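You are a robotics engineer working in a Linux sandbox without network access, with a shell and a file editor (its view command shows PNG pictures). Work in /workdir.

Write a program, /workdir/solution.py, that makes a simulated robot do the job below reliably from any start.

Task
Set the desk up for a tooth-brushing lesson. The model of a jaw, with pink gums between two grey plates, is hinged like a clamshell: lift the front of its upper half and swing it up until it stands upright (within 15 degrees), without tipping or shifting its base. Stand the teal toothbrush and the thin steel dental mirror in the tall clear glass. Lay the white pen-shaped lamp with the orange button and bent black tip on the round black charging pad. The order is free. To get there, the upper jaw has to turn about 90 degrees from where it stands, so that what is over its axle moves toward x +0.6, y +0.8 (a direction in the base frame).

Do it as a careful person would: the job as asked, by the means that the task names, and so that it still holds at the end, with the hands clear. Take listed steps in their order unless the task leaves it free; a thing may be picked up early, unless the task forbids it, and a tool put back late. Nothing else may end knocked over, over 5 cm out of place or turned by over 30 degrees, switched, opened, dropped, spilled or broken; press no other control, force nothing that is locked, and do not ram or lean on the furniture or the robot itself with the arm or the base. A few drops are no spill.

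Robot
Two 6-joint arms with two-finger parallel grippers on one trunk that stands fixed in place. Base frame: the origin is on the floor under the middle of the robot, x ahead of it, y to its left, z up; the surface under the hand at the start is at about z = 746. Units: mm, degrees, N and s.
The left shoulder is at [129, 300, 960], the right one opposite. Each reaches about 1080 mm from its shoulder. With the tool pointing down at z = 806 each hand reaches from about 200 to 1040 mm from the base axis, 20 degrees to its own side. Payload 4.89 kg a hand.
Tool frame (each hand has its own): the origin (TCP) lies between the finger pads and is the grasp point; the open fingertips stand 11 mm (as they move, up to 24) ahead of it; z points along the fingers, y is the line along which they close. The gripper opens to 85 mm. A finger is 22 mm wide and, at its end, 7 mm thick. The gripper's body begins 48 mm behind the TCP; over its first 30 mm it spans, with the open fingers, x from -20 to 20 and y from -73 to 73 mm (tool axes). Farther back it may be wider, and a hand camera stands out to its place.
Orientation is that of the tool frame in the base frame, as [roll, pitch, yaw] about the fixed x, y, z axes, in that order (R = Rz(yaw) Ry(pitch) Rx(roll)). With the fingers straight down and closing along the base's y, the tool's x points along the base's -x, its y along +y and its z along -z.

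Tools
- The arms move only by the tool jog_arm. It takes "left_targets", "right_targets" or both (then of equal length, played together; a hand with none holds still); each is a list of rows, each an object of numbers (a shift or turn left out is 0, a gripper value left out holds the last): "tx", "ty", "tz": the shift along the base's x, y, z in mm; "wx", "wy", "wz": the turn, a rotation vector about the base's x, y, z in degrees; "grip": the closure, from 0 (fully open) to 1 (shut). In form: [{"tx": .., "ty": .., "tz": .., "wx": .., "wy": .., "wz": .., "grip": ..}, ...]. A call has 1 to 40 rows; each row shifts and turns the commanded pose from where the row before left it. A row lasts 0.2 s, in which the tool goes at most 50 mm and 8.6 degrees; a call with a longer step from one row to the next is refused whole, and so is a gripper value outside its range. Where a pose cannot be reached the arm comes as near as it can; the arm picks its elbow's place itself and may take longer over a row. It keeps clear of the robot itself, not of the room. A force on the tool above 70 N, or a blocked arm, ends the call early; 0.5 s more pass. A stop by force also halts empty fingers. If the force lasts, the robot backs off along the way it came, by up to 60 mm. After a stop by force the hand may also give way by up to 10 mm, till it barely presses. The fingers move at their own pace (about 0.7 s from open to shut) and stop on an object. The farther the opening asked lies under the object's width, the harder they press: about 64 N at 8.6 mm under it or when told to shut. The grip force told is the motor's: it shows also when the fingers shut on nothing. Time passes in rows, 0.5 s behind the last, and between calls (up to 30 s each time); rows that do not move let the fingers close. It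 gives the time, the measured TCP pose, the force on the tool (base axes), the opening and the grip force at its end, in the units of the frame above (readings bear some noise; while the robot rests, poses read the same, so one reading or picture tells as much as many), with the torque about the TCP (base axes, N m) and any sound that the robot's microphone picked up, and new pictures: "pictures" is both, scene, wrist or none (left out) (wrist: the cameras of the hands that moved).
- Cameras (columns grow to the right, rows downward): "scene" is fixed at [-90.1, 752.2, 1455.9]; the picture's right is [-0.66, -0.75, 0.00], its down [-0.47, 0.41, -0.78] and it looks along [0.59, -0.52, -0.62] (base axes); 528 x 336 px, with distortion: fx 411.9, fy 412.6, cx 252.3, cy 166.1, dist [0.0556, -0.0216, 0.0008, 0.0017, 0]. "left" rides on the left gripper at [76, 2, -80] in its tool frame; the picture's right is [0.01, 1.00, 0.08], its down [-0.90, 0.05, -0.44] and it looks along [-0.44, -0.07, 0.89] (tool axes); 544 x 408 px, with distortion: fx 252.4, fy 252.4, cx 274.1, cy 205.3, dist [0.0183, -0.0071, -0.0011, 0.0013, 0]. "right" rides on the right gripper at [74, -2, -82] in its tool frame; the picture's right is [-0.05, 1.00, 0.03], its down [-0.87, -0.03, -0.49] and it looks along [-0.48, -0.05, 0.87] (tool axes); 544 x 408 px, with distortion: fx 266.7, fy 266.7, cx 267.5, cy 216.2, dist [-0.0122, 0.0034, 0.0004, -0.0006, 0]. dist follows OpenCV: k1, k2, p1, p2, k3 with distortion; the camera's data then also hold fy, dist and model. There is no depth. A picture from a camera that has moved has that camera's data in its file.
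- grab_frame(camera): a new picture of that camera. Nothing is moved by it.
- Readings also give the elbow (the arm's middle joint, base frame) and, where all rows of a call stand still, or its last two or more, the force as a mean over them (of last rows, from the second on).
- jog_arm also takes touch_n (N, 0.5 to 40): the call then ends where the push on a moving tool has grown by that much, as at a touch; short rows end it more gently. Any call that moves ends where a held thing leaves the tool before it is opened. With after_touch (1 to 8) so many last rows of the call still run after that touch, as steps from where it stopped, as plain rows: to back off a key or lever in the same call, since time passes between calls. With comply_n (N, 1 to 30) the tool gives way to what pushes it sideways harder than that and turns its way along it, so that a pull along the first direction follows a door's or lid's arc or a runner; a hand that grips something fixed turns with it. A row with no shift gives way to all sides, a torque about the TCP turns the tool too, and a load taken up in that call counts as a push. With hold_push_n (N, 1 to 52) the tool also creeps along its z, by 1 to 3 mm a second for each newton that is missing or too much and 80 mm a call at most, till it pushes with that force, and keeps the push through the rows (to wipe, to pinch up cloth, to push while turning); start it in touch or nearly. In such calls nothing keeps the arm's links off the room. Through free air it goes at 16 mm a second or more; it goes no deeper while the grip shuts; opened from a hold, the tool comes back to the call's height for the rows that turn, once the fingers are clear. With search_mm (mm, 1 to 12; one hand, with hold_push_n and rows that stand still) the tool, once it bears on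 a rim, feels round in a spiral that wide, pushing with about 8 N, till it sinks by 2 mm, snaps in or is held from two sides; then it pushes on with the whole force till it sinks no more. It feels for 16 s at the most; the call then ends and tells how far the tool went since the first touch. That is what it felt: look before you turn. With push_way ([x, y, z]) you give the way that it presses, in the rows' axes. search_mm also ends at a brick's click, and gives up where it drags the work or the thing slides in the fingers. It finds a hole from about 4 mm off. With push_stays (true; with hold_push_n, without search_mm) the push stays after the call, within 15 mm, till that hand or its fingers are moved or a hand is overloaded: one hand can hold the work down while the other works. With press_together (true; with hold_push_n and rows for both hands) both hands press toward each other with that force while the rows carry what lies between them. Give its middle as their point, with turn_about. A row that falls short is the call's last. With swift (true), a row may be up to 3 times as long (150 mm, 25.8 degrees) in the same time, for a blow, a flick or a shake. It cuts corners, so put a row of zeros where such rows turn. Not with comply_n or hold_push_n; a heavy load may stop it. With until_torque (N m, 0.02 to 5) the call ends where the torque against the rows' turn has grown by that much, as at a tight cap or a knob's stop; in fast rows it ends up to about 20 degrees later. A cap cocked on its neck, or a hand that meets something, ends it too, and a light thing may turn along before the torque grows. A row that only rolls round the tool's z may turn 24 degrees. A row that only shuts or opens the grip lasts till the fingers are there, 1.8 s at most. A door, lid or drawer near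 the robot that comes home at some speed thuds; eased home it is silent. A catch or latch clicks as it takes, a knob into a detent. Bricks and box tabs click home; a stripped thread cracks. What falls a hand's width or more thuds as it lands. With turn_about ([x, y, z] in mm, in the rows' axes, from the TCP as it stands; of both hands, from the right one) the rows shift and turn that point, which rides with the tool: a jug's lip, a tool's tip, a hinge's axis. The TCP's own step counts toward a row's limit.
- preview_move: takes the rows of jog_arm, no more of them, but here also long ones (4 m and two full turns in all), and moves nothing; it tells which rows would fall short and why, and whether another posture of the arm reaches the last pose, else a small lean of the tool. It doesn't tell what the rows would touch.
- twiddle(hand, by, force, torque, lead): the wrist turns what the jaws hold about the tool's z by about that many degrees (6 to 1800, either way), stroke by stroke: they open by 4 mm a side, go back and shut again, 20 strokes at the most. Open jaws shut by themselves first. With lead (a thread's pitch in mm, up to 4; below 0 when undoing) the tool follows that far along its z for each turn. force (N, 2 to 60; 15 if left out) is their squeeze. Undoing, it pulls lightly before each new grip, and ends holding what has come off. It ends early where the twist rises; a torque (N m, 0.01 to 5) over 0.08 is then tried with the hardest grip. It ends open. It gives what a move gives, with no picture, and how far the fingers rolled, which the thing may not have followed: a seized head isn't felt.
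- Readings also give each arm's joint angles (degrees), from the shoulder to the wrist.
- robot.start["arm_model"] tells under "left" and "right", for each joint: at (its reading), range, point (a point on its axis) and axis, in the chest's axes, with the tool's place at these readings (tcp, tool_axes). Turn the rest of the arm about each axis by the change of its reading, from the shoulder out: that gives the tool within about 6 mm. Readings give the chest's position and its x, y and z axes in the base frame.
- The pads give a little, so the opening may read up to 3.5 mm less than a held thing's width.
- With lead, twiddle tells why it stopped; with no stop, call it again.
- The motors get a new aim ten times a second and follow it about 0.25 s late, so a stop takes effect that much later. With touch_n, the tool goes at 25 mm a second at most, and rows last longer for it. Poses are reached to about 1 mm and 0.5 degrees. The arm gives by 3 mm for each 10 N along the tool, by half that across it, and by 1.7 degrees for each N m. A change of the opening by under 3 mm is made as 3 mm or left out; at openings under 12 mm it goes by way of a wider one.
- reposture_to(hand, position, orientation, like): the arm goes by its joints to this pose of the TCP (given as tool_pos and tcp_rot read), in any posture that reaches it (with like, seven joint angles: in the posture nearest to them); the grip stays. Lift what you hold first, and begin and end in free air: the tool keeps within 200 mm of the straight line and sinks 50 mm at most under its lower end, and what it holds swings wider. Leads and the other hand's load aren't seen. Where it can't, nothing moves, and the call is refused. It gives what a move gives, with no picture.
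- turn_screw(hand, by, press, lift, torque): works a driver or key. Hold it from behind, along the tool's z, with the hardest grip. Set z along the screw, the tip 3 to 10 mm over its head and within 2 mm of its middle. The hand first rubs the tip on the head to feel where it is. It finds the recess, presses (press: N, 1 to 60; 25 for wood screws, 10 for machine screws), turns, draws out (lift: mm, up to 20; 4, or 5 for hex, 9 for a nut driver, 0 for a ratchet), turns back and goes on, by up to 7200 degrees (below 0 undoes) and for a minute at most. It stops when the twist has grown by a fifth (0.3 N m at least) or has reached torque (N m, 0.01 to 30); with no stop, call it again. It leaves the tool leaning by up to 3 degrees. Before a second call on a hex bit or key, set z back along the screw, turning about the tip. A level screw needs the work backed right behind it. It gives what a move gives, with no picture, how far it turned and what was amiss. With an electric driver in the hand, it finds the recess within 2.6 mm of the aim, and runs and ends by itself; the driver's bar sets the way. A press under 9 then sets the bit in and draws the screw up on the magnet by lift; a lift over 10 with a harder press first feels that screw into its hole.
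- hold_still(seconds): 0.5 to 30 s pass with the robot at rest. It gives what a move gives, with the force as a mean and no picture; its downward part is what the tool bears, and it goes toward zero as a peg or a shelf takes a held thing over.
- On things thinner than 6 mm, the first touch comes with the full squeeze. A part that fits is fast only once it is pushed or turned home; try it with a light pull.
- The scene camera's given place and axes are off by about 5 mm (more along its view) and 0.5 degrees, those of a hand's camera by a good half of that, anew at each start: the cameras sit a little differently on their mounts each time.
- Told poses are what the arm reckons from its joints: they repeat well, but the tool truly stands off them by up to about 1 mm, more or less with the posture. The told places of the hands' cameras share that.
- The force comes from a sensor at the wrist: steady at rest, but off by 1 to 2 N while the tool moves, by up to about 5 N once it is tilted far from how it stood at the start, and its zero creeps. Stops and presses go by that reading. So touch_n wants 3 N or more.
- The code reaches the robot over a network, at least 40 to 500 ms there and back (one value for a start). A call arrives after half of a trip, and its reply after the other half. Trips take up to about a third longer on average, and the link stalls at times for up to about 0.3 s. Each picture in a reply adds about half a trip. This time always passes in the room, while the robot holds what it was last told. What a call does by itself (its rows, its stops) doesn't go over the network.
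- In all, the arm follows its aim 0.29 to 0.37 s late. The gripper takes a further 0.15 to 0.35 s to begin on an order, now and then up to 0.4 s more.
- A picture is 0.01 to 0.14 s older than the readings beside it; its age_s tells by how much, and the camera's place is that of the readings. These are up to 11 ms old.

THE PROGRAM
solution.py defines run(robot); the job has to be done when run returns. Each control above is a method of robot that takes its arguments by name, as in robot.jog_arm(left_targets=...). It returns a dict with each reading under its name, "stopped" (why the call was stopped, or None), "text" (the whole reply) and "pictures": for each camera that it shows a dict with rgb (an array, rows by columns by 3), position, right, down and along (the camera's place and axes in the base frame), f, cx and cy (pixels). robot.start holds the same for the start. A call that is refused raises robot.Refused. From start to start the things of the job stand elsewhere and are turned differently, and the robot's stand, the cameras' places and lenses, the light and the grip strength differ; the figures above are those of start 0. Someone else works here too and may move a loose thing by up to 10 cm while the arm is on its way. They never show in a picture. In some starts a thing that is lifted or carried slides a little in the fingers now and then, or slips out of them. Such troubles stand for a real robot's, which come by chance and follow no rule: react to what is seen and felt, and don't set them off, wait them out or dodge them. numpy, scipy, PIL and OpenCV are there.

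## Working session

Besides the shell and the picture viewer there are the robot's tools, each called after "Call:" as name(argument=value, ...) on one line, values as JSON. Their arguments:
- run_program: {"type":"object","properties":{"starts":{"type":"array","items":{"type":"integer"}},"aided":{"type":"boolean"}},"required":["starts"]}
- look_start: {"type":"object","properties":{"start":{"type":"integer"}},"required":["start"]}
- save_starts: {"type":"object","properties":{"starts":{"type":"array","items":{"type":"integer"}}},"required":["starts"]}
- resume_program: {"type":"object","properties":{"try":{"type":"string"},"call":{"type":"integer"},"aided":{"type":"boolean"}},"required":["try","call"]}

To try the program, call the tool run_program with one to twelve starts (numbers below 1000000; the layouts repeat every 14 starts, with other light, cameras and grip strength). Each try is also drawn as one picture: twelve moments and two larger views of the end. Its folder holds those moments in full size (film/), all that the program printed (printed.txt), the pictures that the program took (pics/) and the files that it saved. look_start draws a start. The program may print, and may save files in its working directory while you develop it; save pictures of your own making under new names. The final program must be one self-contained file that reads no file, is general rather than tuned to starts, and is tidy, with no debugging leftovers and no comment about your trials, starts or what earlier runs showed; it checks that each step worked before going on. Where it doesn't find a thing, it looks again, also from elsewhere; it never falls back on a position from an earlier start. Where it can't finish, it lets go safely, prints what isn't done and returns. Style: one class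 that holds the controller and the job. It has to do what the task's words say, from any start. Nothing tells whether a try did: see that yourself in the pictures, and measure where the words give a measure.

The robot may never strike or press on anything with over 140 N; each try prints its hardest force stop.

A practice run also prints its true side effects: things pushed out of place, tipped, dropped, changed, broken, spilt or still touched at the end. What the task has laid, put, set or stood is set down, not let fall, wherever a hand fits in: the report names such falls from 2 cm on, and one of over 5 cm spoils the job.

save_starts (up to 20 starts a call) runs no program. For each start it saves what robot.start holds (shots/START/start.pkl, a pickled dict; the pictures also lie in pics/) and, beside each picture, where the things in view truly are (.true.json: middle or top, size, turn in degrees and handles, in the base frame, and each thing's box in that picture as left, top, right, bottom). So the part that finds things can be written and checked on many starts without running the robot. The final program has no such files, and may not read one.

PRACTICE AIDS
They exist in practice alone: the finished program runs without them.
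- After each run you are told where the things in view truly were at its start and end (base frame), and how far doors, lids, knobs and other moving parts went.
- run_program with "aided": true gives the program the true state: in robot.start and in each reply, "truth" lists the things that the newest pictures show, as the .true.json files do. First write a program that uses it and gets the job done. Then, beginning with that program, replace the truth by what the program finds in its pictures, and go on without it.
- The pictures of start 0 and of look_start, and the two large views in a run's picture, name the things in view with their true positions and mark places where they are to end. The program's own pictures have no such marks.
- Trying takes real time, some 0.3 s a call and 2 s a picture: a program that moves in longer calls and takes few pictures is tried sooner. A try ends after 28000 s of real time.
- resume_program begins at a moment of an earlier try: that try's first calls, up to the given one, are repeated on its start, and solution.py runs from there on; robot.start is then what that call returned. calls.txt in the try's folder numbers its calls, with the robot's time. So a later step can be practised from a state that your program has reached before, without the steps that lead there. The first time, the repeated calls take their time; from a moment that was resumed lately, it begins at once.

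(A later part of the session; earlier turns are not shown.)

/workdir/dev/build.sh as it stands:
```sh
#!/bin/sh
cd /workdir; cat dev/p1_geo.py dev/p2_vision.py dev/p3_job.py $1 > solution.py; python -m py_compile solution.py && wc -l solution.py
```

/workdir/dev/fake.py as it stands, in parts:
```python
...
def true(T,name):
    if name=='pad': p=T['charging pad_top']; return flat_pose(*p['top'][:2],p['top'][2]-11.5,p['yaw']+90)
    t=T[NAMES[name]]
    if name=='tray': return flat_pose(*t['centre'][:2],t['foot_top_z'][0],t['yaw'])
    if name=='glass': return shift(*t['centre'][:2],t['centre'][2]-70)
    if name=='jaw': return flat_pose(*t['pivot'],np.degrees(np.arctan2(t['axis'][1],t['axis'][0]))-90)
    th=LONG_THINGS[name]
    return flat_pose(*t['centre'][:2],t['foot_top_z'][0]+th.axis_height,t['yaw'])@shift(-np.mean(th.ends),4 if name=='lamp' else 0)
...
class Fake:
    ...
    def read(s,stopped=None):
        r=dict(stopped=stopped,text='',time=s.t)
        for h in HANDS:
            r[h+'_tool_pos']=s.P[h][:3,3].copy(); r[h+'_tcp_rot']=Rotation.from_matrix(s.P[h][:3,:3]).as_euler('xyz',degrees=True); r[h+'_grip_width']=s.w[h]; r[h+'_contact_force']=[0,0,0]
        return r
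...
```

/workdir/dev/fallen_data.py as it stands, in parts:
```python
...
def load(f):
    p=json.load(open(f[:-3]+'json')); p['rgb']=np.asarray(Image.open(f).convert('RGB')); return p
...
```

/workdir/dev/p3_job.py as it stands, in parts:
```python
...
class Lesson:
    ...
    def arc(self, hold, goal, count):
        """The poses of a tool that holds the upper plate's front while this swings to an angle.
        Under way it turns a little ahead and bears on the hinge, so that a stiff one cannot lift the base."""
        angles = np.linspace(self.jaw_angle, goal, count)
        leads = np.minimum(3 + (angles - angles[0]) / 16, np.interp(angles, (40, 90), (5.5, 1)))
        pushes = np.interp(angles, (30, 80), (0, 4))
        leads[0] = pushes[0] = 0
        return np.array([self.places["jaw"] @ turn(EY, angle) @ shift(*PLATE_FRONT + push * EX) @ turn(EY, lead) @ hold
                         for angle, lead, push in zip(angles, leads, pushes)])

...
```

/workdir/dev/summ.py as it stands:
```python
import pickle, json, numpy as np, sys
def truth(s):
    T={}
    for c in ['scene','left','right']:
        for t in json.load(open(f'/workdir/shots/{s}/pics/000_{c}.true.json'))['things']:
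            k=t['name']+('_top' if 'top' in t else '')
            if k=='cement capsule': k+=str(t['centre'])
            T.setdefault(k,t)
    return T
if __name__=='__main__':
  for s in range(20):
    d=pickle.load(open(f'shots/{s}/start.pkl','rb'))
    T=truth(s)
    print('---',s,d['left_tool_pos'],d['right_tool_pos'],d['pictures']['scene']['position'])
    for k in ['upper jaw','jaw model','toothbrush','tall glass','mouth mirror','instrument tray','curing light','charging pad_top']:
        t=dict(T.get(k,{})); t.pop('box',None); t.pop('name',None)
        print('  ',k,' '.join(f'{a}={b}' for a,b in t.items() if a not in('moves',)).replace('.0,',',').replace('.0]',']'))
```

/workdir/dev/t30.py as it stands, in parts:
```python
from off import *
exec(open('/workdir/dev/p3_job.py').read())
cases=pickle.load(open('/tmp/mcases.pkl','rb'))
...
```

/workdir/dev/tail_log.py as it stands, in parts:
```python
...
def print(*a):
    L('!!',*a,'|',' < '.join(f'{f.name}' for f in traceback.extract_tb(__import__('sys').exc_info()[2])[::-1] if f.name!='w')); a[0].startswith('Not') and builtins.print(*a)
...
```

```bash
cd /workdir && cat dev/tail_log.py dev/tail_drop.py dev/tail_jaw.py dev/rep.sh; cat dev/fake.py; ls
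```

```text
# ================= development logging =================
import pickle, time, traceback, builtins, functools
np.set_printoptions(suppress=True,precision=1,linewidth=200)
_out=open('dev.txt','w')
def L(*a): builtins.print(*a,file=_out,flush=True)
def print(*a):
    L('!!',*a,'|',' < '.join(f'{f.name}' for f in traceback.extract_tb(__import__('sys').exc_info()[2])[::-1] if f.name!='w')); a[0].startswith('Not') and builtins.print(*a)
NAMES={'lamp':'curing light','toothbrush':'toothbrush','mirror':'mouth mirror','glass':'tall glass','jaw':'upper jaw','tray':'instrument tray','pad':'charging pad_top'}
def _true(T,name):
    t=T[NAMES[name]]
    if name=='pad': return flat_pose(*t['top'][:2],t['top'][2]-11.5,t['yaw']+90)
    if name=='tray': return flat_pose(*t['centre'][:2],t['foot_top_z'][0],t['yaw'])
    if name=='glass': return shift(*t['centre'][:2],t['centre'][2]-70)
    if name=='jaw': return flat_pose(*t['pivot'],np.degrees(np.arctan2(t['axis'][1],t['axis'][0]))-90)
    th=LONG_THINGS[name]
    return flat_pose(*t['centre'][:2],t['foot_top_z'][0]+th.axis_height,t['yaw'])@shift(-np.mean(th.ends),4 if name=='lamp' else 0)
def _err(T,name,pose):
    if NAMES[name] not in T: return pose[:3,3]
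    m=shift(*LOOKS[name].middle); d=inverse(_true(T,name)@m)@pose@m; return np.r_[d[:3,3],0 if name=='glass' else yaw_of(d)]
class Spy:
    def __init__(s, robot):
        s.r=robot; s.start={k:v for k,v in robot.start.items() if k!='truth'}; s.Refused=robot.Refused; s.T={}; s.log=[]; s.last=robot.start; s.n=0; s.job=None; s.seen={}; s.held=set(); s.upd(robot.start); s.fits=[]
    def upd(s,r):
        s.fresh=[]
        for t in r.get('truth',[]) or []:
            k=t['name']+('_top' if 'top' in t else '')
            if k in s.T and 'centre' in t and k not in ('cement capsule','curing light button','upper jaw') and np.linalg.norm(np.subtract(t['centre'],s.T[k]['centre']))>2.9 and k not in s.held: L(f'   MOVED {k} {s.T[k]["centre"]} {s.T[k].get("yaw")} -> {t["centre"]} {t.get("yaw")} tilt {t.get("tilt")} calls {s.seen[k]}..{s.n}')
            s.T[k]=t; s.fresh.append(k); s.seen[k]=s.n; s.held.discard(k)
        if s.job: s.held|={NAMES[l.name] for l in s.job.loads.values() if l}
    def grab_frame(s,camera):
        r=s.r.grab_frame(camera=camera); s.n+=1; s.upd(r); j=s.job
        tag='/'.join(f.name for f in traceback.extract_stack() if hasattr(Lesson,f.name) and f.name not in('work','attempt','snap','look'))
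        s.log.append(dict(tag=tag,cam=camera,n=s.n,pic=r['pictures'][camera],T=dict(s.T),fresh=s.fresh,read={k:v for k,v in s.last.items() if k not in('pictures','truth','text','arm_model')},
            loads={h:(l.name,l.pose.copy()) for h,l in j.loads.items() if l}, places={k:v.copy() for k,v in j.places.items()},cor=dict(j.corrections),desk=j.desk))
        return r
    def preview_move(s,**k):
        r=s.r.preview_move(**k); s.n+=1
        if 'every row is in reach' not in r['text']: L('   preview:',r['text'][:110])
        return r
    def jog_arm(s,**k):
        r=s.r.jog_arm(**k); s.n+=1; s.last=r; s.held|={NAMES[l.name] for l in s.job.loads.values() if l}
        h='left' if 'left_targets' in k else 'right'; rows=k[h+'_targets']; snd=[l for l in r['text'].split('\n') if 'sound' in l or 'heard' in l or 'out of reach' in l]
        if r['stopped'] or 0<rows[0].get('grip',0) or snd:
            L(f"   [{s.n}] t={r['time']} {h} ask={85*(1-rows[0].get('grip',np.nan)):.0f} w={r[h+'_grip_width']} gf={r[h+'_gripper_force']} pos={r[h+'_tool_pos']} F={r[h+'_contact_force']} {(r['stopped'] or '')[:130]}",snd or '')
        return r
    def __getattr__(s,a): return getattr(s.r,a)
def _wrap(name,after):
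    f=getattr(Lesson,name)
    def w(s,*a,**k):
        s.robot.fits=[] if name!='locate' else s.robot.fits; r=None
        try: r=f(s,*a,**k); return r
        finally:
            try: L(f'[{s.robot.n}] t={s.robot.last["time"]} p{len(s.robot.log)-1}',name,*after(s,r,*a,**k))
            except Exception as e: L('log error',name,repr(e))
    setattr(Lesson,name,w)
def _best(s,n=None): return [(k,round(max(v for a,v in s.robot.fits if a==k),2)) for k in dict(s.robot.fits)]
def _load(s,r,hand,*a,**k):
    l=s.loads[hand]; P=s.pose(hand); c=carry(l.pose,[np.mean(LONG_THINGS[l.name].ends)*EX])[0]; t=s.robot.T.get(NAMES[l.name])
    return l.name,hand,[round(v,2) for a,v in s.robot.fits],'axis',l.pose[:3,0]*57.3,'centre',c,'err',t and c-carry(inverse(P),[t['centre']])[0]
_wrap('survey',lambda s,r:[f'\n    {n} {_err(s.robot.T,n,p)}' for n,p in s.places.items()]+[_best(s),len(s.capsules),s.robot.support])
_wrap('inspect',lambda s,r,n,*a,**k:(n,bool(r),_best(s),n in s.places and _err(s.robot.T,n,s.places[n])))
_wrap('confirm',lambda s,r,n,v,*a:(n,_best(s),r is not None and _err(s.robot.T,n,r)))
_wrap('measure_jaw',lambda s,r:(round(s.jaw_angle,1),s.robot.T.get('upper jaw',{}).get('now'),_best(s)))
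_wrap('measure_load',_load)
_wrap('stands_in_glass',lambda s,r,n:(n,r,_best(s)))
for _n in('pick','hand_over','lower_into_glass','open_jaw','lay_lamp'): _wrap(_n,lambda s,r,*a,**k:('ended',r,'cpu',round(time.process_time())))
_lr=lamp_roll
def lamp_roll(*a):
    r=_lr(*a)
    if r: L('ROLL',r)
    return r
_wig=Lesson.way_into_glass
def wig(s,*a): s.lastway=_wig(s,*a); return s.lastway
Lesson.way_into_glass=wig
_lg=Lesson.let_go
def lg(s,hand,*a):
    l=s.loads[hand]
    if l and l.by_head: L('DEPTH',l.name,round(s.pose(hand)[2,3]-s.lastway[3,2,3],1),[round(v,2) for a,v in s.robot.fits[-2:]])
    _lg(s,hand,*a)
Lesson.let_go=lg
def run(robot):
    global fit, calibrate
    spy=Spy(robot); spy.job=Lesson(spy); f0,c0=fit,calibrate; spy.support=None
    def fit(views,name,*a,**k):
        r=f0(views,name,*a,**k); spy.fits.append((name,float(r.score))); return r
    def calibrate(*a):
        r=c0(*a); spy.support=r.support; return r
    try: spy.job.work()
    except Exception: L(traceback.format_exc()); builtins.print('CRASH')
    finally:
        L('END t',spy.last['time'],'cpu',round(time.process_time()),'pics',len(spy.log)); pickle.dump(spy.log,open('log.pkl','wb'))


# ================= development logging =================
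import pickle, time, traceback, builtins, functools
np.set_printoptions(suppress=True,precision=1,linewidth=200)
_out=open('dev.txt','w')
def L(*a): builtins.print(*a,file=_out,flush=True)
def print(*a):
    L('!!',*a,'|',' < '.join(f'{f.name}' for f in traceback.extract_tb(__import__('sys').exc_info()[2])[::-1] if f.name!='w')); a[0].startswith('Not') and builtins.print(*a)
NAMES={'lamp':'curing light','toothbrush':'toothbrush','mirror':'mouth mirror','glass':'tall glass','jaw':'upper jaw','tray':'instrument tray','pad':'charging pad_top'}
def _true(T,name):
    t=T[NAMES[name]]
    if name=='pad': return flat_pose(*t['top'][:2],t['top'][2]-11.5,t['yaw']+90)
    if name=='tray': return flat_pose(*t['centre'][:2],t['foot_top_z'][0],t['yaw'])
    if name=='glass': return shift(*t['centre'][:2],t['centre'][2]-70)
    if name=='jaw': return flat_pose(*t['pivot'],np.degrees(np.arctan2(t['axis'][1],t['axis'][0]))-90)
    th=LONG_THINGS[name]
    return flat_pose(*t['centre'][:2],t['foot_top_z'][0]+th.axis_height,t['yaw'])@shift(-np.mean(th.ends),4 if name=='lamp' else 0)
def _err(T,name,pose):
    if NAMES[name] not in T: return pose[:3,3]
    m=shift(*LOOKS[name].middle); d=inverse(_true(T,name)@m)@pose@m; return np.r_[d[:3,3],0 if name=='glass' else yaw_of(d)]
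class Spy:
    def __init__(s, robot):
        s.r=robot; s.start={k:v for k,v in robot.start.items() if k!='truth'}; s.Refused=robot.Refused; s.T={}; s.log=[]; s.last=robot.start; s.n=0; s.job=None; s.seen={}; s.held=set(); s.upd(robot.start); s.fits=[]
    def upd(s,r):
        s.fresh=[]
        for t in r.get('truth',[]) or []:
            k=t['name']+('_top' if 'top' in t else '')
            if k in s.T and 'centre' in t and k not in ('cement capsule','curing light button','upper jaw') and np.linalg.norm(np.subtract(t['centre'],s.T[k]['centre']))>2.9 and k not in s.held: L(f'   MOVED {k} {s.T[k]["centre"]} {s.T[k].get("yaw")} -> {t["centre"]} {t.get("yaw")} tilt {t.get("tilt")} calls {s.seen[k]}..{s.n}')
            s.T[k]=t; s.fresh.append(k); s.seen[k]=s.n; s.held.discard(k)
        if s.job: s.held|={NAMES[l.name] for l in s.job.loads.values() if l}
    def grab_frame(s,camera):
        r=s.r.grab_frame(camera=camera); s.n+=1; s.upd(r); j=s.job
        tag='/'.join(f.name for f in traceback.extract_stack() if hasattr(Lesson,f.name) and f.name not in('work','attempt','snap','look'))
        s.log.append(dict(tag=tag,cam=camera,n=s.n,pic=r['pictures'][camera],T=dict(s.T),fresh=s.fresh,read={k:v for k,v in s.last.items() if k not in('pictures','truth','text','arm_model')},
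            loads={h:(l.name,l.pose.copy()) for h,l in j.loads.items() if l}, places={k:v.copy() for k,v in j.places.items()},cor=dict(j.corrections),desk=j.desk))
        return r
    def preview_move(s,**k):
        r=s.r.preview_move(**k); s.n+=1
        if 'every row is in reach' not in r['text']: L('   preview:',r['text'][:110])
        return r
    def jog_arm(s,**k):
        r=s.r.jog_arm(**k); s.n+=1; s.last=r; s.held|={NAMES[l.name] for l in s.job.loads.values() if l}
        h='left' if 'left_targets' in k else 'right'; rows=k[h+'_targets']; snd=[l for l in r['text'].split('\n') if 'sound' in l or 'heard' in l or 'out of reach' in l]
        if r['stopped'] or 0<rows[0].get('grip',0) or snd:
            L(f"   [{s.n}] t={r['time']} {h} ask={85*(1-rows[0].get('grip',np.nan)):.0f} w={r[h+'_grip_width']} gf={r[h+'_gripper_force']} pos={r[h+'_tool_pos']} F={r[h+'_contact_force']} {(r['stopped'] or '')[:130]}",snd or '')
        return r
    def __getattr__(s,a): return getattr(s.r,a)
def _wrap(name,after):
    f=getattr(Lesson,name)
    def w(s,*a,**k):
        s.robot.fits=[] if name!='locate' else s.robot.fits; r=None
        try: r=f(s,*a,**k); return r
        finally:
            try: L(f'[{s.robot.n}] t={s.robot.last["time"]} p{len(s.robot.log)-1}',name,*after(s,r,*a,**k))
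            except Exception as e: L('log error',name,repr(e))
    setattr(Lesson,name,w)
def _best(s,n=None): return [(k,round(max(v for a,v in s.robot.fits if a==k),2)) for k in dict(s.robot.fits)]
def _load(s,r,hand,*a,**k):
    l=s.loads[hand]; P=s.pose(hand); c=carry(l.pose,[np.mean(LONG_THINGS[l.name].ends)*EX])[0]; t=s.robot.T.get(NAMES[l.name])
    return l.name,hand,[round(v,2) for a,v in s.robot.fits],'axis',l.pose[:3,0]*57.3,'centre',c,'err',t and c-carry(inverse(P),[t['centre']])[0]
_wrap('survey',lambda s,r:[f'\n    {n} {_err(s.robot.T,n,p)}' for n,p in s.places.items()]+[_best(s),len(s.capsules),s.robot.support])
_wrap('inspect',lambda s,r,n,*a,**k:(n,bool(r),_best(s),n in s.places and _err(s.robot.T,n,s.places[n])))
_wrap('confirm',lambda s,r,n,v,*a:(n,_best(s),r is not None and _err(s.robot.T,n,r)))
_wrap('measure_jaw',lambda s,r:(round(s.jaw_angle,1),s.robot.T.get('upper jaw',{}).get('now'),_best(s)))
_wrap('measure_load',_load)
_wrap('stands_in_glass',lambda s,r,n:(n,r,_best(s)))
for _n in('pick','hand_over','lower_into_glass','open_jaw','lay_lamp'): _wrap(_n,lambda s,r,*a,**k:('ended',r,'cpu',round(time.process_time())))
_lr=lamp_roll
def lamp_roll(*a):
    r=_lr(*a)
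    if r: L('ROLL',r)
    return r
_wig=Lesson.way_into_glass
def wig(s,*a): s.lastway=_wig(s,*a); return s.lastway
Lesson.way_into_glass=wig
_lg=Lesson.let_go
def lg(s,hand,*a):
    l=s.loads[hand]
    if l and l.by_head: L('DEPTH',l.name,round(s.pose(hand)[2,3]-s.lastway[3,2,3],1),[round(v,2) for a,v in s.robot.fits[-2:]])
    _lg(s,hand,*a)
Lesson.let_go=lg
def run(robot):
    global fit, calibrate
    spy=Spy(robot); spy.job=Lesson(spy); f0,c0=fit,calibrate; spy.support=None
    def fit(views,name,*a,**k):
        r=f0(views,name,*a,**k); spy.fits.append((name,float(r.score))); return r
    def calibrate(*a):
        r=c0(*a); spy.support=r.support; return r
    try: spy.job.work()
    except Exception: L(traceback.format_exc()); builtins.print('CRASH')
    finally:
        L('END t',spy.last['time'],'cpu',round(time.process_time()),'pics',len(spy.log)); pickle.dump(spy.log,open('log.pkl','wb'))


_jog=Spy.jog_arm
def jog_arm(s,**k):
    if 'rng' not in s.__dict__:
        s.rng=np.random.default_rng(int(abs(s.start['left_tool_pos'][0])*10)); s.due={'lamp':7,'mirror':s.rng.integers(3,75),'toothbrush':s.rng.integers(3,75)}
    h='left' if 'left_targets' in k else 'right'; rows=k[h+'_targets']; l=s.job.loads[h]
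    if l and l.name in s.due and len(k)==1 and 'grip' not in rows[0]:
        n=s.due[l.name]
        if n>=len(rows): s.due[l.name]-=len(rows)
        else:
            del s.due[l.name]; extra=[]
            if l.name=='lamp':
                j=s.job; P=j.pose(h); n=0; best=None
                for sg in (1,-1):
                    for dx in (0,40,80):
                        for dy in (0,-40,40):
                            G=shift(*(j.desk[:3,:3]@(dx,dy,0)))@shift(z=j.desk[2,3]+105-P[2,3])@P@l.pose@turn(EX,sg*62)@inverse(l.pose)
                            v=min(j.room(h,G[None])[0],40)+min(j.free_space(G[None,:3,3])[0],70)
                            if best is None or v>best[0]: best=v,G
                path=j.route(h,best[1]); extra=rows_of(path) if path is not None else []
            _jog(s,**{h+'_targets':(rows[:n]+extra)[:38]+[dict(grip=0.45),REST]}); r=dict(_jog(s,**{h+'_targets':[dict(grip=1.0),REST]}))
            L('   !! DROP',l.name,l.by_head,carry(inverse(s.job.desk),[r[h+'_tool_pos']])[0]); r['stopped']='injected: the held thing left the tool'; return r
    return _jog(s,**k)
Spy.jog_arm=jog_arm


def run(robot):
    np.set_printoptions(suppress=True,precision=2,linewidth=200)
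    s=Lesson.__new__(Lesson); s.robot=robot; s.reading=robot.start; h=min(HANDS,key=s.opening)
    def truth(r): return {t['name']:t for t in r['truth']}
    r=robot.jog_arm(**{h+'_targets':[REST,REST]},pictures='both'); T=truth(r); u=T['upper jaw']
    J=flat_pose(*u['pivot'],np.degrees(np.arctan2(u['axis'][1],u['axis'][0]))-90); R=J[:3,:3].T
    hold=inverse(J)@s.pose(h); print(h,hold[:3,3],hold[:3,2],R@r[h+'_contact_force'],R@r[h+'_moment'],r[h+'_gripper_force'])
    F=shift(*PLATE_FRONT)
    def P(a): return J@turn(EY,a)@F@shift(RAD(a))@turn(EY,OVER(a))@inverse(F)@hold
    def show(tag,r):
        T=truth(r); b=T.get('jaw model',{}); u=T.get('upper jaw',{})
        print(tag,u.get('now'),'pivot',u and (R@(u['pivot']-J[:3,3])).round(1),'tilt',b.get('tilt'),'F',(R@r[h+'_contact_force']).round(1),'My',(R@r[h+'_moment'])[1].round(2),r['stopped'] or '')
    last=s.pose(h)
    for a in range(0,GOAL,10):
        path=np.array([last]+[P(b) for b in np.linspace(a,min(a+10,GOAL),5)[1:]]); last=path[-1]
        show(a+10,robot.jog_arm(**{h+'_targets':rows_of(path)+[REST,REST]},pictures='both'))
    show('open',robot.jog_arm(**{h+'_targets':[dict(grip=0.14),REST]},pictures='both'))
GOAL=90
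RAD=lambda a:np.interp(a,(30,80),(0,4))
OVER=lambda a:min(3+a/16,np.interp(a,(40,90),(5.5,1)))
#!/bin/sh
# brief report of a batch
for d in $(ls -d /workdir/runs/$1_* | sort -t t -k3 -n); do echo "== $(basename $d) $(grep END $d/dev.txt) previews $(grep -c preview $d/dev.txt)"; grep -E '!!|MOVED|Traceback|sound|heard|out of reach|passed its limit|blocked|left the|leaves' $d/dev.txt | cut -c1-${2:-190} | uniq -c | head -${3:-12}; done
import pickle, time, sys, json, traceback, glob
sys.path.insert(0,'/workdir/dev')
src=''.join(open(f'/workdir/dev/{n}.py').read() for n in ('p1_geo','p2_vision','p3_job'))
open('/tmp/sol_fake.py','w').write(src); exec(compile(src,'/tmp/sol_fake.py','exec'))
from summ import truth
np.set_printoptions(suppress=True,precision=1,linewidth=200)
NAMES={'lamp':'curing light','toothbrush':'toothbrush','mirror':'mouth mirror','glass':'tall glass','jaw':'upper jaw','tray':'instrument tray'}
def true(T,name):
    if name=='pad': p=T['charging pad_top']; return flat_pose(*p['top'][:2],p['top'][2]-11.5,p['yaw']+90)
    t=T[NAMES[name]]
    if name=='tray': return flat_pose(*t['centre'][:2],t['foot_top_z'][0],t['yaw'])
    if name=='glass': return shift(*t['centre'][:2],t['centre'][2]-70)
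    if name=='jaw': return flat_pose(*t['pivot'],np.degrees(np.arctan2(t['axis'][1],t['axis'][0]))-90)
    th=LONG_THINGS[name]
    return flat_pose(*t['centre'][:2],t['foot_top_z'][0]+th.axis_height,t['yaw'])@shift(-np.mean(th.ends),4 if name=='lamp' else 0)
def world(s):
    T=truth(s)
    for f in glob.glob(f'/workdir/runs/00[46]_start{s}/log.pkl'):
        c=f'/workdir/dev/cache/T{s}.pkl'
        if not glob.glob(c): pickle.dump(pickle.load(open(f,'rb'))[8]['T'],open(c,'wb'))
        for k,v in pickle.load(open(c,'rb')).items(): T.setdefault(k,v)
    W={n:true(T,n) for n in list(NAMES)+['pad'] if n=='pad' or NAMES[n] in T}
    return W,[np.array(v['centre']) for k,v in T.items() if k.startswith('cement capsule[')]
class Fake:
    class Refused(Exception): pass
    def __init__(s,st,jitter=0,seed=0):
        s.start=pickle.load(open(f'/workdir/shots/{st}/start.pkl','rb')); s.W,s.caps=world(st); s.angle=0; s.t=0; s.held={}; s.pics=0; s.previews=0; s.trace=[]; s.ext={}
        s.P={}; s.w={h:85. for h in HANDS}; s.st=st
        for h in HANDS:
            p=shift(*s.start[h+'_tool_pos']); p[:3,:3]=Rotation.from_euler('xyz',s.start[h+'_tcp_rot'],degrees=True).as_matrix(); s.P[h]=p
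        if jitter:
            rng=np.random.default_rng(seed*100+st); n=rng.choice(['lamp','toothbrush','glass','jaw','mirror']); D=s.W['pad']
            for _ in range(500):
                d=rng.uniform(20,100); a=rng.uniform(0,7); p=shift(d*np.cos(a),d*np.sin(a))@s.W[n]@turn(EZ,rng.uniform(-15,15))
                if n in LONG_THINGS: b=rod_balls(n,p)
                elif n=='glass': b=np.array([[*p[:3,3]+10*EZ,30]])
                else: b=np.column_stack([carry(p,[(x,y,-40) for x in(-83,-40,0) for y in (-33,0,33)]),np.full(9,10)])
                obs=[o for k,q in s.W.items() if k!=n for o in blocks_of(k,q,0,{})]+[block(D,*c) for k,c in KEEP_OUT.items() if k!='desk']+[block(shift(*c),(0,0,-7),(0,0,7),14) for c in s.caps]
                ins=np.all(np.abs(carry(inverse(s.W['tray']),b[:,:3])[:,:2])<TRAY_HALF,axis=1)
                if min((distance_to(o,b[:,:3])-b[:,3]).min() for o in obs)>6 and carry(inverse(D),b[:,:3])[:,0].min()>DESK_FRONT+10 and (ins.all() if n=='mirror' else not ins.any()):
                    s.W[n]=p; s.trace.append(f'{n}+{d:.0f}'); break
    def read(s,stopped=None):
        r=dict(stopped=stopped,text='',time=s.t)
        for h in HANDS:
            r[h+'_tool_pos']=s.P[h][:3,3].copy(); r[h+'_tcp_rot']=Rotation.from_matrix(s.P[h][:3,:3]).as_euler('xyz',degrees=True); r[h+'_grip_width']=s.w[h]; r[h+'_contact_force']=[0,0,0]
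        return r
    def preview_move(s,**k): s.previews+=1; s.t+=.4; return dict(text='every row is in reach')
    def grab_frame(s,camera): s.pics+=1; s.t+=.5; return dict(pictures={camera:None})
    def jog_arm(s,touch_n=None,**k):
        h='left' if 'left_targets' in k else 'right'; rows=k[h+'_targets']; assert 1<=len(rows)<=40; s.t+=.9
        for r in rows:
            t=np.array([r.get(a,0) for a in('tx','ty','tz')]); w=np.array([r.get(a,0) for a in('wx','wy','wz')])
            assert np.linalg.norm(t)<=50 and np.linalg.norm(w)<=8.6,(t,w)
            s.t+=max(.2,np.linalg.norm(t)/25 if touch_n else 0)
            P=s.P[h]=s.P[h].copy(); P[:3,3]+=t; P[:3,:3]=Rotation.from_rotvec(w,degrees=True).as_matrix()@P[:3,:3]
            if h in s.held:
                n,rel=s.held[h]
                if n=='jaw': q=inverse(s.W['jaw'])@P@rel; s.angle=np.degrees(np.arctan2(q[0,2],q[0,0]))
                else:
                    s.W[n]=P@rel; q=carry(inverse(s.W['pad'])@s.W[n],[np.mean(LONG_THINGS[n].ends)*EX])[0]; e=s.ext.setdefault(n[0],[999,0]); e[:]=int(min(e[0],q[0])),int(max(e[1],q[2]))
            if 'grip' in r:
                s.t+=.6; want=85*(1-r['grip']); s.w[h]=want; s.held.pop(h,None)
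                for n,th in LONG_THINGS.items():
                    if want<2*th.radius and np.linalg.norm(carry(inverse(P),rod_balls(n,s.W[n])[:,:3])-(0,0,14),axis=1).min()<13:
                        s.w[h]=2*th.radius; s.held[h]=(n,inverse(P)@s.W[n]); s.trace.append(f'{h[0].upper()}:{n[:4]}@{inverse(s.held[h][1])[0,3]:.0f}/{np.degrees(np.arccos(min(1,-P[2,2]))):.0f}')
                U=s.W['jaw']@turn(EY,s.angle)
                if want<21 and np.linalg.norm(carry(inverse(P)@U,[PLATE_FRONT])[0]-(0,0,8))<5: s.w[h]=59; s.held[h]=('jaw',inverse(P)@U); s.trace.append(f'{h[0].upper()}:jaw/{np.degrees(np.arccos(min(1,-P[2,2]))):.0f}')
            if touch_n and t[2]<0:
                pts=carry(P,[(x,y*(s.w[h]/2+7),24) for x in(-11,11) for y in(-1,1)]); low=pts[np.argmin(pts[:,2])]
                if low[2]<s.floor(low): return s.read('touch')
                if h in s.held and s.held[h][0]!='jaw':
                    if any(b[2]-b[3]<s.floor(b[:3]) for b in rod_balls(s.held[h][0],s.W[s.held[h][0]])): return s.read('touch')
        return s.read()
    def floor(s,p):
        z=s.W['pad'][2,3]
        if np.linalg.norm((p-s.W['pad'][:3,3])[:2])<83: return z+11.5
        if np.linalg.norm((p-s.W['glass'][:3,3])[:2])<26: return z+9.5
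        if np.all(np.abs(carry(inverse(s.W['tray']),[p])[0,:2])<TRAY_HALF): return z+4
        return z
F=None
def _t(name):
    n=name.split()[-1]
    if name=='upper jaw': return Record(pose=F.W['jaw']@turn(EY,F.angle),score=.9)
    if n=='lamp' and not F.held: return Record(pose=flat_pose(*F.W[n][:3,3],yaw_of(F.W[n])),score=.9)
    return Record(pose=F.W[n].copy(),score=.9)
def lamp_roll(*a): return int(round(np.degrees(np.arctan2(F.W['lamp'][2,1],F.W['lamp'][2,2]))/90))%4*90
def make_view(*a): return None
def fit(views,name,pose,*a,**k):
    r=_t(name)
    if gap_between(r.pose,pose)[0]>80: return Record(pose=pose,score=0)
    return r
def find(views,name,*a,**k): return [_t(name)]
def agreement(views,name,poses,b=0): return np.zeros(len(poses)) if b else np.array([.9-gap_between(p,_t(name).pose)[1]/200 for p in poses])
def find_pad(*a): return _t('pad')
def desk_frame(*a): return F.W['pad'].copy()
def find_capsules(*a): return F.caps
def calibrate(views,desk): return Record(desk=F.W['pad'].copy(),corrections={},support=999)
def go(st,jitter=0,seed=0):
    global F
    F=Fake(st,jitter,seed); t=time.process_time(); F.job=Lesson(F); F.W['lamp']=F.W['lamp']@turn(EX,int(__import__('os').environ.get('ROLL',0)))
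    try: F.job.work()
    except Exception: print(traceback.format_exc()[-900:])
    print(f'== {st}/{seed} sim {F.t:.0f} cpu {time.process_time()-t:.0f} pics {F.pics} jaw {F.angle:.0f}',*F.trace,*[f'{k}{v[0]},{v[1]}' for k,v in F.ext.items()],flush=True)
if __name__=='__main__':
    j=int(sys.argv[1])
    for st in map(int,sys.argv[2:]): go(st,j>0,j)
__pycache__
dev
pics
runs
shots
solution.py
start0
```

```bash
cd /workdir/dev && sed -i 's/score=\.9)/score=2.)/g; s/np.array(\[\.9-gap_between/np.array([2.-gap_between/' fake.py && python - <<'E'
import re
s=open('p3_job.py').read()
s=s.replace("np.interp(angles, (40, 90), (5.5, 1)))","np.interp(angles, (50, 90), (6, 2.5)))")
open('p3_job.py','w').write(s)
E
nproc; for l in "0 1 2 3" "4 5 6" "7 8 9 10" "11 12 13"; do (OMP_NUM_THREADS=1 python fake.py 0 $l > /tmp/f_$(echo $l | tr ' ' _).txt 2>&1 &) ; done; sleep 200; cat /tmp/f_*.txt | cut -c1-220
```

```text
2
== 0/0 sim 384 cpu 20 pics 49 jaw 92 R:lamp@5/0 L:jaw/48 L:mirr@58/0 R:mirr@160/45 L:toot@80/0 R:toot@180/30 l6,56 m-33,243 t-79,270
== 1/0 sim 398 cpu 20 pics 49 jaw 92 R:lamp@54/0 L:jaw/48 L:mirr@58/0 R:mirr@160/45 L:toot@80/0 R:toot@180/45 l-116,55 m-37,243 t-71,270
== 2/0 sim 382 cpu 24 pics 49 jaw 88 R:lamp@16/12 R:jaw/40 L:mirr@58/0 R:mirr@160/30 L:toot@98/12 R:toot@180/33 l5,55 m-109,243 t-120,329
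== 3/0 sim 408 cpu 18 pics 49 jaw 93 R:lamp@5/0 L:jaw/48 L:mirr@58/0 R:mirr@160/45 L:toot@80/0 R:toot@180/45 l-136,56 m-99,243 t-84,258
== 11/0 sim 379 cpu 20 pics 49 jaw 92 R:lamp@5/16 L:jaw/48 L:mirr@58/0 R:mirr@160/30 L:toot@80/0 R:toot@180/45 l-30,57 m-29,242 t-125,269
== 12/0 sim 373 cpu 19 pics 49 jaw 92 R:lamp@5/0 L:mirr@58/0 R:mirr@160/30 L:toot@80/0 R:toot@180/45 L:jaw/48 l-126,55 m-37,242 t-72,257
== 13/0 sim 383 cpu 19 pics 49 jaw 88 R:lamp@5/0 R:jaw/44 L:mirr@58/0 R:mirr@160/45 L:toot@80/0 R:toot@180/45 l-84,56 m-39,243 t-109,258
== 4/0 sim 481 cpu 22 pics 53 jaw 93 R:lamp@5/0 R:jaw/48 R:mirr@38/30 L:mirr@90/48 R:mirr@159/25 R:toot@80/0 L:toot@26/60 R:toot@179/48 l-19,55 m-317,277 t-140,292
== 5/0 sim 384 cpu 19 pics 49 jaw 88 R:lamp@5/0 L:jaw/44 L:mirr@86/0 R:mirr@160/30 L:toot@80/0 R:toot@180/45 l-47,55 m-117,243 t-70,269
== 6/0 sim 456 cpu 20 pics 51 jaw 92 R:lamp@-11/12 R:jaw/24 R:jaw/21 L:mirr@86/0 R:mirr@160/45 L:toot@80/0 R:toot@180/45 l-45,194 m-57,243 t-128,257
== 7/0 sim 370 cpu 20 pics 49 jaw 92 R:lamp@8/12 R:jaw/36 L:mirr@58/0 R:mirr@160/45 L:toot@80/0 R:toot@180/45 l-70,62 m-33,242 t-124,270
== 8/0 sim 396 cpu 19 pics 49 jaw 92 R:lamp@5/0 L:jaw/56 L:mirr@72/0 R:mirr@160/45 L:toot@80/0 R:toot@180/45 l-91,55 m-21,242 t-81,257
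== 9/0 sim 369 cpu 19 pics 49 jaw 93 R:lamp@5/0 L:jaw/48 L:mirr@58/0 R:mirr@160/45 L:toot@80/0 R:toot@180/45 l-82,55 m-45,242 t-72,258
== 10/0 sim 376 cpu 18 pics 49 jaw 88 R:lamp@5/0 R:jaw/44 L:mirr@58/0 R:mirr@160/30 L:toot@80/0 R:toot@180/45 l-51,55 m-9,242 t-85,257
```

```bash
cd /workdir; python - <<'E'
import json,glob
f=sorted(glob.glob('/workdir/shots/0/pics/*.true.json'))
for x in f[:3]:
    d=json.load(open(x))
    for t in (d if isinstance(d,list) else d.get('things',d)):
        if 'jaw' in str(t.get('name')): print(t)
E
```

```text
{'name': 'upper jaw', 'centre': [460.0, 198.0, 793.0], 'handles': [[445.0, 177.0, 820.0]], 'moves': 'turns', 'axis': [-0.79, 0.61, 0.0], 'pivot': [491.0, 238.0, 792.0], 'now': -0.0, 'shut_open': [0.0, 95.0], 'box': [74, 84, 146, 152]}
{'name': 'jaw model', 'centre': [466.0, 205.0, 771.0], 'size': [84.0, 101.0, 50.0], 'yaw': -37.0, 'tilt': 0, 'foot_top_z': [746.0, 796.0], 'box': [104, 78, 163, 153]}
{'name': 'upper jaw', 'centre': [460.0, 198.0, 793.0], 'handles': [[445.0, 177.0, 820.0]], 'moves': 'turns', 'axis': [-0.79, 0.61, 0.0], 'pivot': [491.0, 238.0, 792.0], 'now': -0.0, 'shut_open': [0.0, 95.0], 'box': [403, 72, 488, 153]}
{'name': 'jaw model', 'centre': [466.0, 205.0, 771.0], 'size': [84.0, 101.0, 50.0], 'yaw': -37.0, 'tilt': 0, 'foot_top_z': [746.0, 796.0], 'box': [383, 63, 489, 156]}
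{'name': 'upper jaw', 'centre': [460.0, 198.0, 793.0], 'handles': [[445.0, 177.0, 820.0]], 'moves': 'turns', 'axis': [-0.79, 0.61, 0.0], 'pivot': [491.0, 238.0, 792.0], 'now': -0.0, 'shut_open': [0.0, 95.0], 'box': [249, 166, 291, 193]}
{'name': 'jaw model', 'centre': [466.0, 205.0, 771.0], 'size': [84.0, 101.0, 50.0], 'yaw': -37.0, 'tilt': 0, 'foot_top_z': [746.0, 796.0], 'box': [248, 179, 291, 204]}
```

```bash
cd /workdir && sed -i 's/^OVER=.*/OVER=lambda a:min(3+a\/16,np.interp(a,(50,90),(6,2.5)))/; s/^RAD=.*/RAD=lambda a:np.interp(a,(35,85),(0,4))/' dev/tail_jaw.py && dev/build.sh dev/tail_jaw.py
```

```text
1530 solution.py
```

Call:
resume_program(try="022_start79", call=67, aided=true)

```text
start 79: the program ran to its end; ended at 182 s after 11 calls; force stops 0; side effects: none; picture: runs/026_start79/film.png
truly, at the start (base frame, mm): upper jaw middle [463.0, 179.0, 794.0], turned to -0.0 degrees (shut 0.0, open 95.0); toothbrush middle [455.0, 357.0, 754.0], turned 119.0 degrees; tall glass middle [603.0, 32.0, 816.0], turned 166.0 degrees; mouth mirror middle [442.0, 557.0, 754.0], turned 61.0 degrees; curing light middle [413.0, 70.0, 757.0], turned -10.0 degrees; charging pad top [500.0, -151.0, 758.0], turned -89.0 degrees; cement capsule middle [534.0, 335.0, 753.0], turned 153.0 degrees; cement capsule middle [574.0, 389.0, 753.0], turned -171.0 degrees; cement capsule middle [574.0, 357.0, 753.0], turned -171.0 degrees; mixing time dial middle [696.0, 336.0, 816.0], turned to -50.0 degrees (shut -50.0, open 50.0); sterilising start button middle [744.0, 446.0, 854.0], slid to -0.0 (shut 0.0, open 2.0); instrument tray middle [427.0, 557.0, 753.0], turned 164.0 degrees; cement capsule middle [581.0, 273.0, 753.0], turned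 -122.0 degrees; microwave time dial middle [522.0, 821.0, 1063.0], turned to 0.0 degrees (shut 0.0, open 330.0); jaw model middle [470.0, 184.0, 771.0], turned -57.0 degrees; mixer start button middle [702.0, 241.0, 811.0], slid to -0.0 (shut 0.0, open 2.0)
truly, at the end (base frame, mm): upper jaw middle [507.0, 209.0, 842.0], turned to 86.3 degrees (shut 0.0, open 95.0); toothbrush middle [455.0, 357.0, 754.0], turned 119.0 degrees; tall glass middle [603.0, 32.0, 816.0], turned 166.0 degrees; mouth mirror middle [442.0, 557.0, 754.0], turned 61.0 degrees; curing light middle [506.0, -165.0, 769.0], turned -55.0 degrees; charging pad top [500.0, -151.0, 758.0], turned -89.0 degrees; jaw model middle [473.0, 188.0, 771.0], turned -57.0 degrees; cement capsule middle [581.0, 273.0, 753.0], turned -122.0 degrees; mixer start button middle [702.0, 241.0, 811.0], slid to -0.0 (shut 0.0, open 2.0); mixing time dial middle [696.0, 336.0, 816.0], turned to -50.0 degrees (shut -50.0, open 50.0); wax heat dial middle [732.0, 97.0, 773.0], turned to 0.0 degrees (shut 0.0, open 120.0); capsule mixer hood middle [787.0, 292.0, 860.0], turned to -0.0 degrees (shut 0.0, open 85.0); capsule mixer middle [770.0, 292.0, 799.0], turned -89.0 degrees; bath lid middle [505.0, -421.0, 942.0], turned -89.0 degrees; sterilising start button middle [744.0, 446.0, 854.0], slid to -0.0 (shut 0.0, open 2.0); wax melting pot middle [801.0, 92.0, 784.0], turned -89.0 degrees
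truly, parts that move: upper jaw turns from 0 (shut) to 95 (open) degrees: -0 at the start, -0 to 86.3 on the way, 86.3 at the end; mixing time dial turns from -50 (shut) to 50 (open) degrees: -50 at the start, -50 to -50 on the way, -50 at the end; sterilising start button slides from 0 (shut) to 2 (open) mm: -0 at the start, -0 to -0 on the way, -0 at the end; microwave time dial turns from 0 (shut) to 330 (open) degrees: 0 at the start, 0 to 0 on the way, 0 at the end; mixer start button slides from 0 (shut) to 2 (open) mm: -0 at the start, -0 to -0 on the way, -0 at the end; wax heat dial turns from 0 (shut) to 120 (open) degrees: 0 at the start, 0 to 0 on the way, 0 at the end; capsule mixer hood turns from 0 (shut) to 85 (open) degrees: -0 at the start, -0 to -0 on the way, -0 at the end
left [-85.34  -0.53  15.3 ] [ 0.69  0.01 -0.72] [ 1.71  0.81 -0.5 ] [-0.31  0.21 -0.1 ] 46.7
10 9.9 pivot [-0.5 -0.8  0. ] tilt 0 F [ 0.5  1.2 -2.5] My 0.11 
20 19.3 pivot [0. 0. 0.] tilt 0 F [ 0.   1.3 -3.2] My 0.13 
30 29.0 pivot [ 0.8 -0.5  0. ] tilt 0 F [-0.2  0.8 -3.9] My 0.03 
40 39.3 pivot [0.5 0.8 0. ] tilt 0 F [-1.1  1.2 -1.8] My -0.08 
50 49.1 pivot [ 0.8 -0.5  0. ] tilt 0 F [-2.4  1.5  0.5] My -0.24 
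60 57.8 pivot [ 3.1 -0.8  0. ] tilt 0 F [-4.1  1.1  3.8] My -0.37 
70 66.6 pivot [3.6 0.1 0. ] tilt 1 F [-4.7  1.5  6.2] My -0.28 
80 75.9 pivot [ 4.4 -0.5  0. ] tilt 1 F [-5.6  2.3 10. ] My -0.08 
90 86.2 pivot [ 4.4 -0.5  0. ] tilt 0 F [-5.9  1.3 12.8] My 0.12 
open 86.3 pivot [ 4.4 -0.5  0. ] tilt 0 F [-2.1 -0.5 -0.9] My -0.16
```

Call:
resume_program(try="021_start62", call=69, aided=true)

```text
start 62: the program ran to its end; ended at 173 s after 11 calls; force stops 0; side effects: none; picture: runs/027_start62/film.png
truly, at the start (base frame, mm): upper jaw middle [450.0, 233.0, 807.0], turned to -0.0 degrees (shut 0.0, open 95.0); toothbrush middle [345.0, 325.0, 767.0], turned 91.0 degrees; tall glass middle [561.0, 73.0, 829.0], turned -130.0 degrees; mouth mirror middle [425.0, 600.0, 767.0], turned 110.0 degrees; curing light middle [445.0, 138.0, 770.0], turned 8.0 degrees; charging pad top [512.0, -108.0, 771.0], turned -85.0 degrees; curing light button middle [443.0, 142.0, 783.0], slid to -0.0 (shut 0.0, open 2.0); charging pad middle [512.0, -108.0, 765.0], turned -85.0 degrees; jaw model middle [458.0, 234.0, 784.0], turned -87.0 degrees; microwave start button middle [479.0, 842.0, 968.0], slid to -0.0 (shut 0.0, open 2.0)
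truly, at the end (base frame, mm): upper jaw middle [502.0, 237.0, 855.0], turned to 88.9 degrees (shut 0.0, open 95.0); toothbrush middle [345.0, 325.0, 767.0], turned 91.0 degrees; tall glass middle [561.0, 73.0, 829.0], turned -130.0 degrees; mouth mirror middle [425.0, 600.0, 767.0], turned 110.0 degrees; curing light middle [515.0, -124.0, 782.0], turned -67.0 degrees; charging pad top [512.0, -108.0, 771.0], turned -86.0 degrees; jaw model middle [460.0, 235.0, 784.0], turned -87.0 degrees; cement capsule middle [509.0, 366.0, 766.0], turned 169.0 degrees; cement capsule middle [616.0, 322.0, 766.0], turned -141.0 degrees; mixer start button middle [686.0, 297.0, 824.0], slid to -0.0 (shut 0.0, open 2.0); mixing time dial middle [675.0, 391.0, 829.0], turned to -50.0 degrees (shut -50.0, open 50.0); cement capsule middle [548.0, 436.0, 766.0], turned -167.0 degrees; cement capsule middle [492.0, 440.0, 766.0], turned -151.0 degrees; wax heat dial middle [726.0, 156.0, 786.0], turned to 0.0 degrees (shut 0.0, open 120.0); left study desk drawer middle [551.0, 369.0, 664.0], slid to 0.0 (shut 0.0, open 425.0); capsule mixer hood middle [767.0, 353.0, 873.0], turned to -0.0 degrees (shut 0.0, open 85.0)
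truly, parts that move: upper jaw turns from 0 (shut) to 95 (open) degrees: -0 at the start, -0 to 88.9 on the way, 88.9 at the end; curing light button slides from 0 (shut) to 2 (open) mm: -0 at the start, -0 to -0 on the way, -0 at the end; microwave start button slides from 0 (shut) to 2 (open) mm: -0 at the start, -0 to -0 on the way, -0 at the end; sterilising start button slides from 0 (shut) to 2 (open) mm: -0 at the start, -0 to -0 on the way, -0 at the end; mixing time dial turns from -50 (shut) to 50 (open) degrees: -50 at the start, -50 to -50 on the way, -50 at the end; microwave stop button slides from 0 (shut) to 2 (open) mm: -0 at the start, -0 to -0 on the way, -0 at the end; sterilising box drawer slides from 0 (shut) to 125 (open) mm: 0 at the start, 0 to 0 on the way, 0 at the end; mixer start button slides from 0 (shut) to 2 (open) mm: -0 at the start, -0 to -0 on the way, -0 at the end
left [-85.19   0.35  14.4 ] [ 0.47 -0.   -0.88] [-1.68 -1.52  1.  ] [ 0.32 -0.47 -0.03] 76.8
10 10.6 pivot [0. 0. 0.] tilt 0 F [-2.  -1.3  4.2] My -0.35 
20 20.6 pivot [-1.  0.  0.] tilt 0 F [ 0.4 -0.5  1.8] My -0.21 
30 31.2 pivot [-1.  0.  0.] tilt 0 F [-0.5  1.   4.8] My -0.18 
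40 41.2 pivot [-1.  0.  0.] tilt 0 F [ 0.2 -1.1  3.2] My -0.32 
50 51.2 pivot [-1.  0.  0.] tilt 0 F [-0.2 -0.4  7.5] My -0.27 
60 60.8 pivot [0. 0. 0.] tilt 0 F [-0.   1.6  8.8] My -0.17 
70 70.0 pivot [0. 0. 0.] tilt 0 F [-0.1  1.2 12.5] My -0.02 
80 79.3 pivot [ 1. -0.  0.] tilt 0 F [-0.9  0.8 14.2] My -0.14 
90 88.8 pivot [2.  0.9 0. ] tilt 0 F [ 1.4  1.4 16.9] My -0.11 
open 88.9 pivot [2.  0.9 0. ] tilt 0 F [2.3 1.8 3.3] My -0.23
```

Call:
resume_program(try="013_start51", call=131, aided=true)

```text
start 51: the program ran to its end; ended at 303 s after 11 calls; force stops 0; side effects: none; picture: runs/028_start51/film.png
truly, at the start (base frame, mm): upper jaw middle [463.0, 179.0, 794.0], turned to -0.0 degrees (shut 0.0, open 95.0); toothbrush middle [455.0, 357.0, 754.0], turned 119.0 degrees; tall glass middle [603.0, 32.0, 816.0], turned 166.0 degrees; mouth mirror middle [442.0, 557.0, 754.0], turned 61.0 degrees; curing light middle [413.0, 70.0, 757.0], turned -10.0 degrees; charging pad top [500.0, -151.0, 758.0], turned -89.0 degrees; microwave time dial middle [522.0, 821.0, 1063.0], turned to 0.0 degrees (shut 0.0, open 330.0); microwave start button middle [532.0, 799.0, 955.0], slid to -0.0 (shut 0.0, open 2.0); curing light button middle [412.0, 74.0, 770.0], slid to -0.0 (shut 0.0, open 2.0); microwave stop button middle [531.0, 843.0, 955.0], slid to -0.0 (shut 0.0, open 2.0); charging pad middle [500.0, -151.0, 752.0], turned -89.0 degrees; jaw model middle [470.0, 184.0, 771.0], turned -57.0 degrees; bath lid middle [505.0, -421.0, 942.0], turned -89.0 degrees
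truly, at the end (base frame, mm): upper jaw middle [507.0, 213.0, 842.0], turned to 88.8 degrees (shut 0.0, open 95.0); toothbrush middle [455.0, 357.0, 754.0], turned 119.0 degrees; tall glass middle [603.0, 32.0, 816.0], turned 166.0 degrees; mouth mirror middle [442.0, 557.0, 754.0], turned 61.0 degrees; curing light middle [521.0, -154.0, 769.0], turned -1.0 degrees; charging pad top [500.0, -151.0, 758.0], turned -89.0 degrees; jaw model middle [471.0, 191.0, 771.0], turned -58.0 degrees; cement capsule middle [581.0, 273.0, 753.0], turned -122.0 degrees; cement capsule middle [534.0, 335.0, 753.0], turned 153.0 degrees; cement capsule middle [574.0, 357.0, 753.0], turned -171.0 degrees; mixer start button middle [702.0, 241.0, 811.0], slid to -0.0 (shut 0.0, open 2.0); cement capsule middle [574.0, 389.0, 753.0], turned -171.0 degrees; mixing time dial middle [696.0, 336.0, 816.0], turned to -50.0 degrees (shut -50.0, open 50.0); wax heat dial middle [732.0, 97.0, 773.0], turned to 0.0 degrees (shut 0.0, open 120.0); capsule mixer hood middle [787.0, 292.0, 860.0], turned to -0.0 degrees (shut 0.0, open 85.0); capsule mixer middle [770.0, 292.0, 799.0], turned -89.0 degrees
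truly, parts that move: upper jaw turns from 0 (shut) to 95 (open) degrees: -0 at the start, -0 to 88.8 on the way, 88.8 at the end; microwave time dial turns from 0 (shut) to 330 (open) degrees: 0 at the start, 0 to 0 on the way, 0 at the end; microwave start button slides from 0 (shut) to 2 (open) mm: -0 at the start, -0 to -0 on the way, -0 at the end; curing light button slides from 0 (shut) to 2 (open) mm: -0 at the start, -0 to -0 on the way, -0 at the end; microwave stop button slides from 0 (shut) to 2 (open) mm: -0 at the start, -0 to -0 on the way, -0 at the end; sterilising start button slides from 0 (shut) to 2 (open) mm: -0 at the start, -0 to -0 on the way, -0 at the end; mixing time dial turns from -50 (shut) to 50 (open) degrees: -50 at the start, -50 to -50 on the way, -50 at the end; mixer start button slides from 0 (shut) to 2 (open) mm: -0 at the start, -0 to -0 on the way, -0 at the end
left [-85.66   0.97  14.1 ] [ 0.69 -0.   -0.72] [-1.87 -1.31  1.7 ] [ 0.01 -0.03  0.  ] 89.0
10 11.1 pivot [-0.8  0.5  0. ] tilt 0 F [ 0.2 -1.2  4. ] My -0.55 
20 20.9 pivot [-1.7  1.1  0. ] tilt 0 F [-1.7 -1.4  7.1] My -0.31 
30 30.7 pivot [-1.7  1.1  0. ] tilt 0 F [-2.2  0.9  5.4] My -0.33 
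40 41.5 pivot [-1.7  1.1  0. ] tilt 0 F [-0.2  0.4  2.9] My -0.1 
50 52.0 pivot [-1.7  1.1  0. ] tilt 0 F [ 0.8 -1.   3.4] My -0.24 
60 59.2 pivot [-0.3  1.4  0. ] tilt 2 F [-0.9  2.5  7.2] My -0.25 
70 70.3 pivot [-0.3  1.4  0. ] tilt 0 F [-0.6  1.2  8.5] My -0.14 
80 79.5 pivot [0.5 0.8 0. ] tilt 0 F [-0.1  0.8  8.8] My 0.02 
90 88.7 pivot [1.9 1.2 0. ] tilt 0 F [ 1.4  1.3 12.4] My 0.3 
open 88.8 pivot [1.9 1.2 0. ] tilt 0 F [ 2.   0.4 -0.3] My 0.26
```

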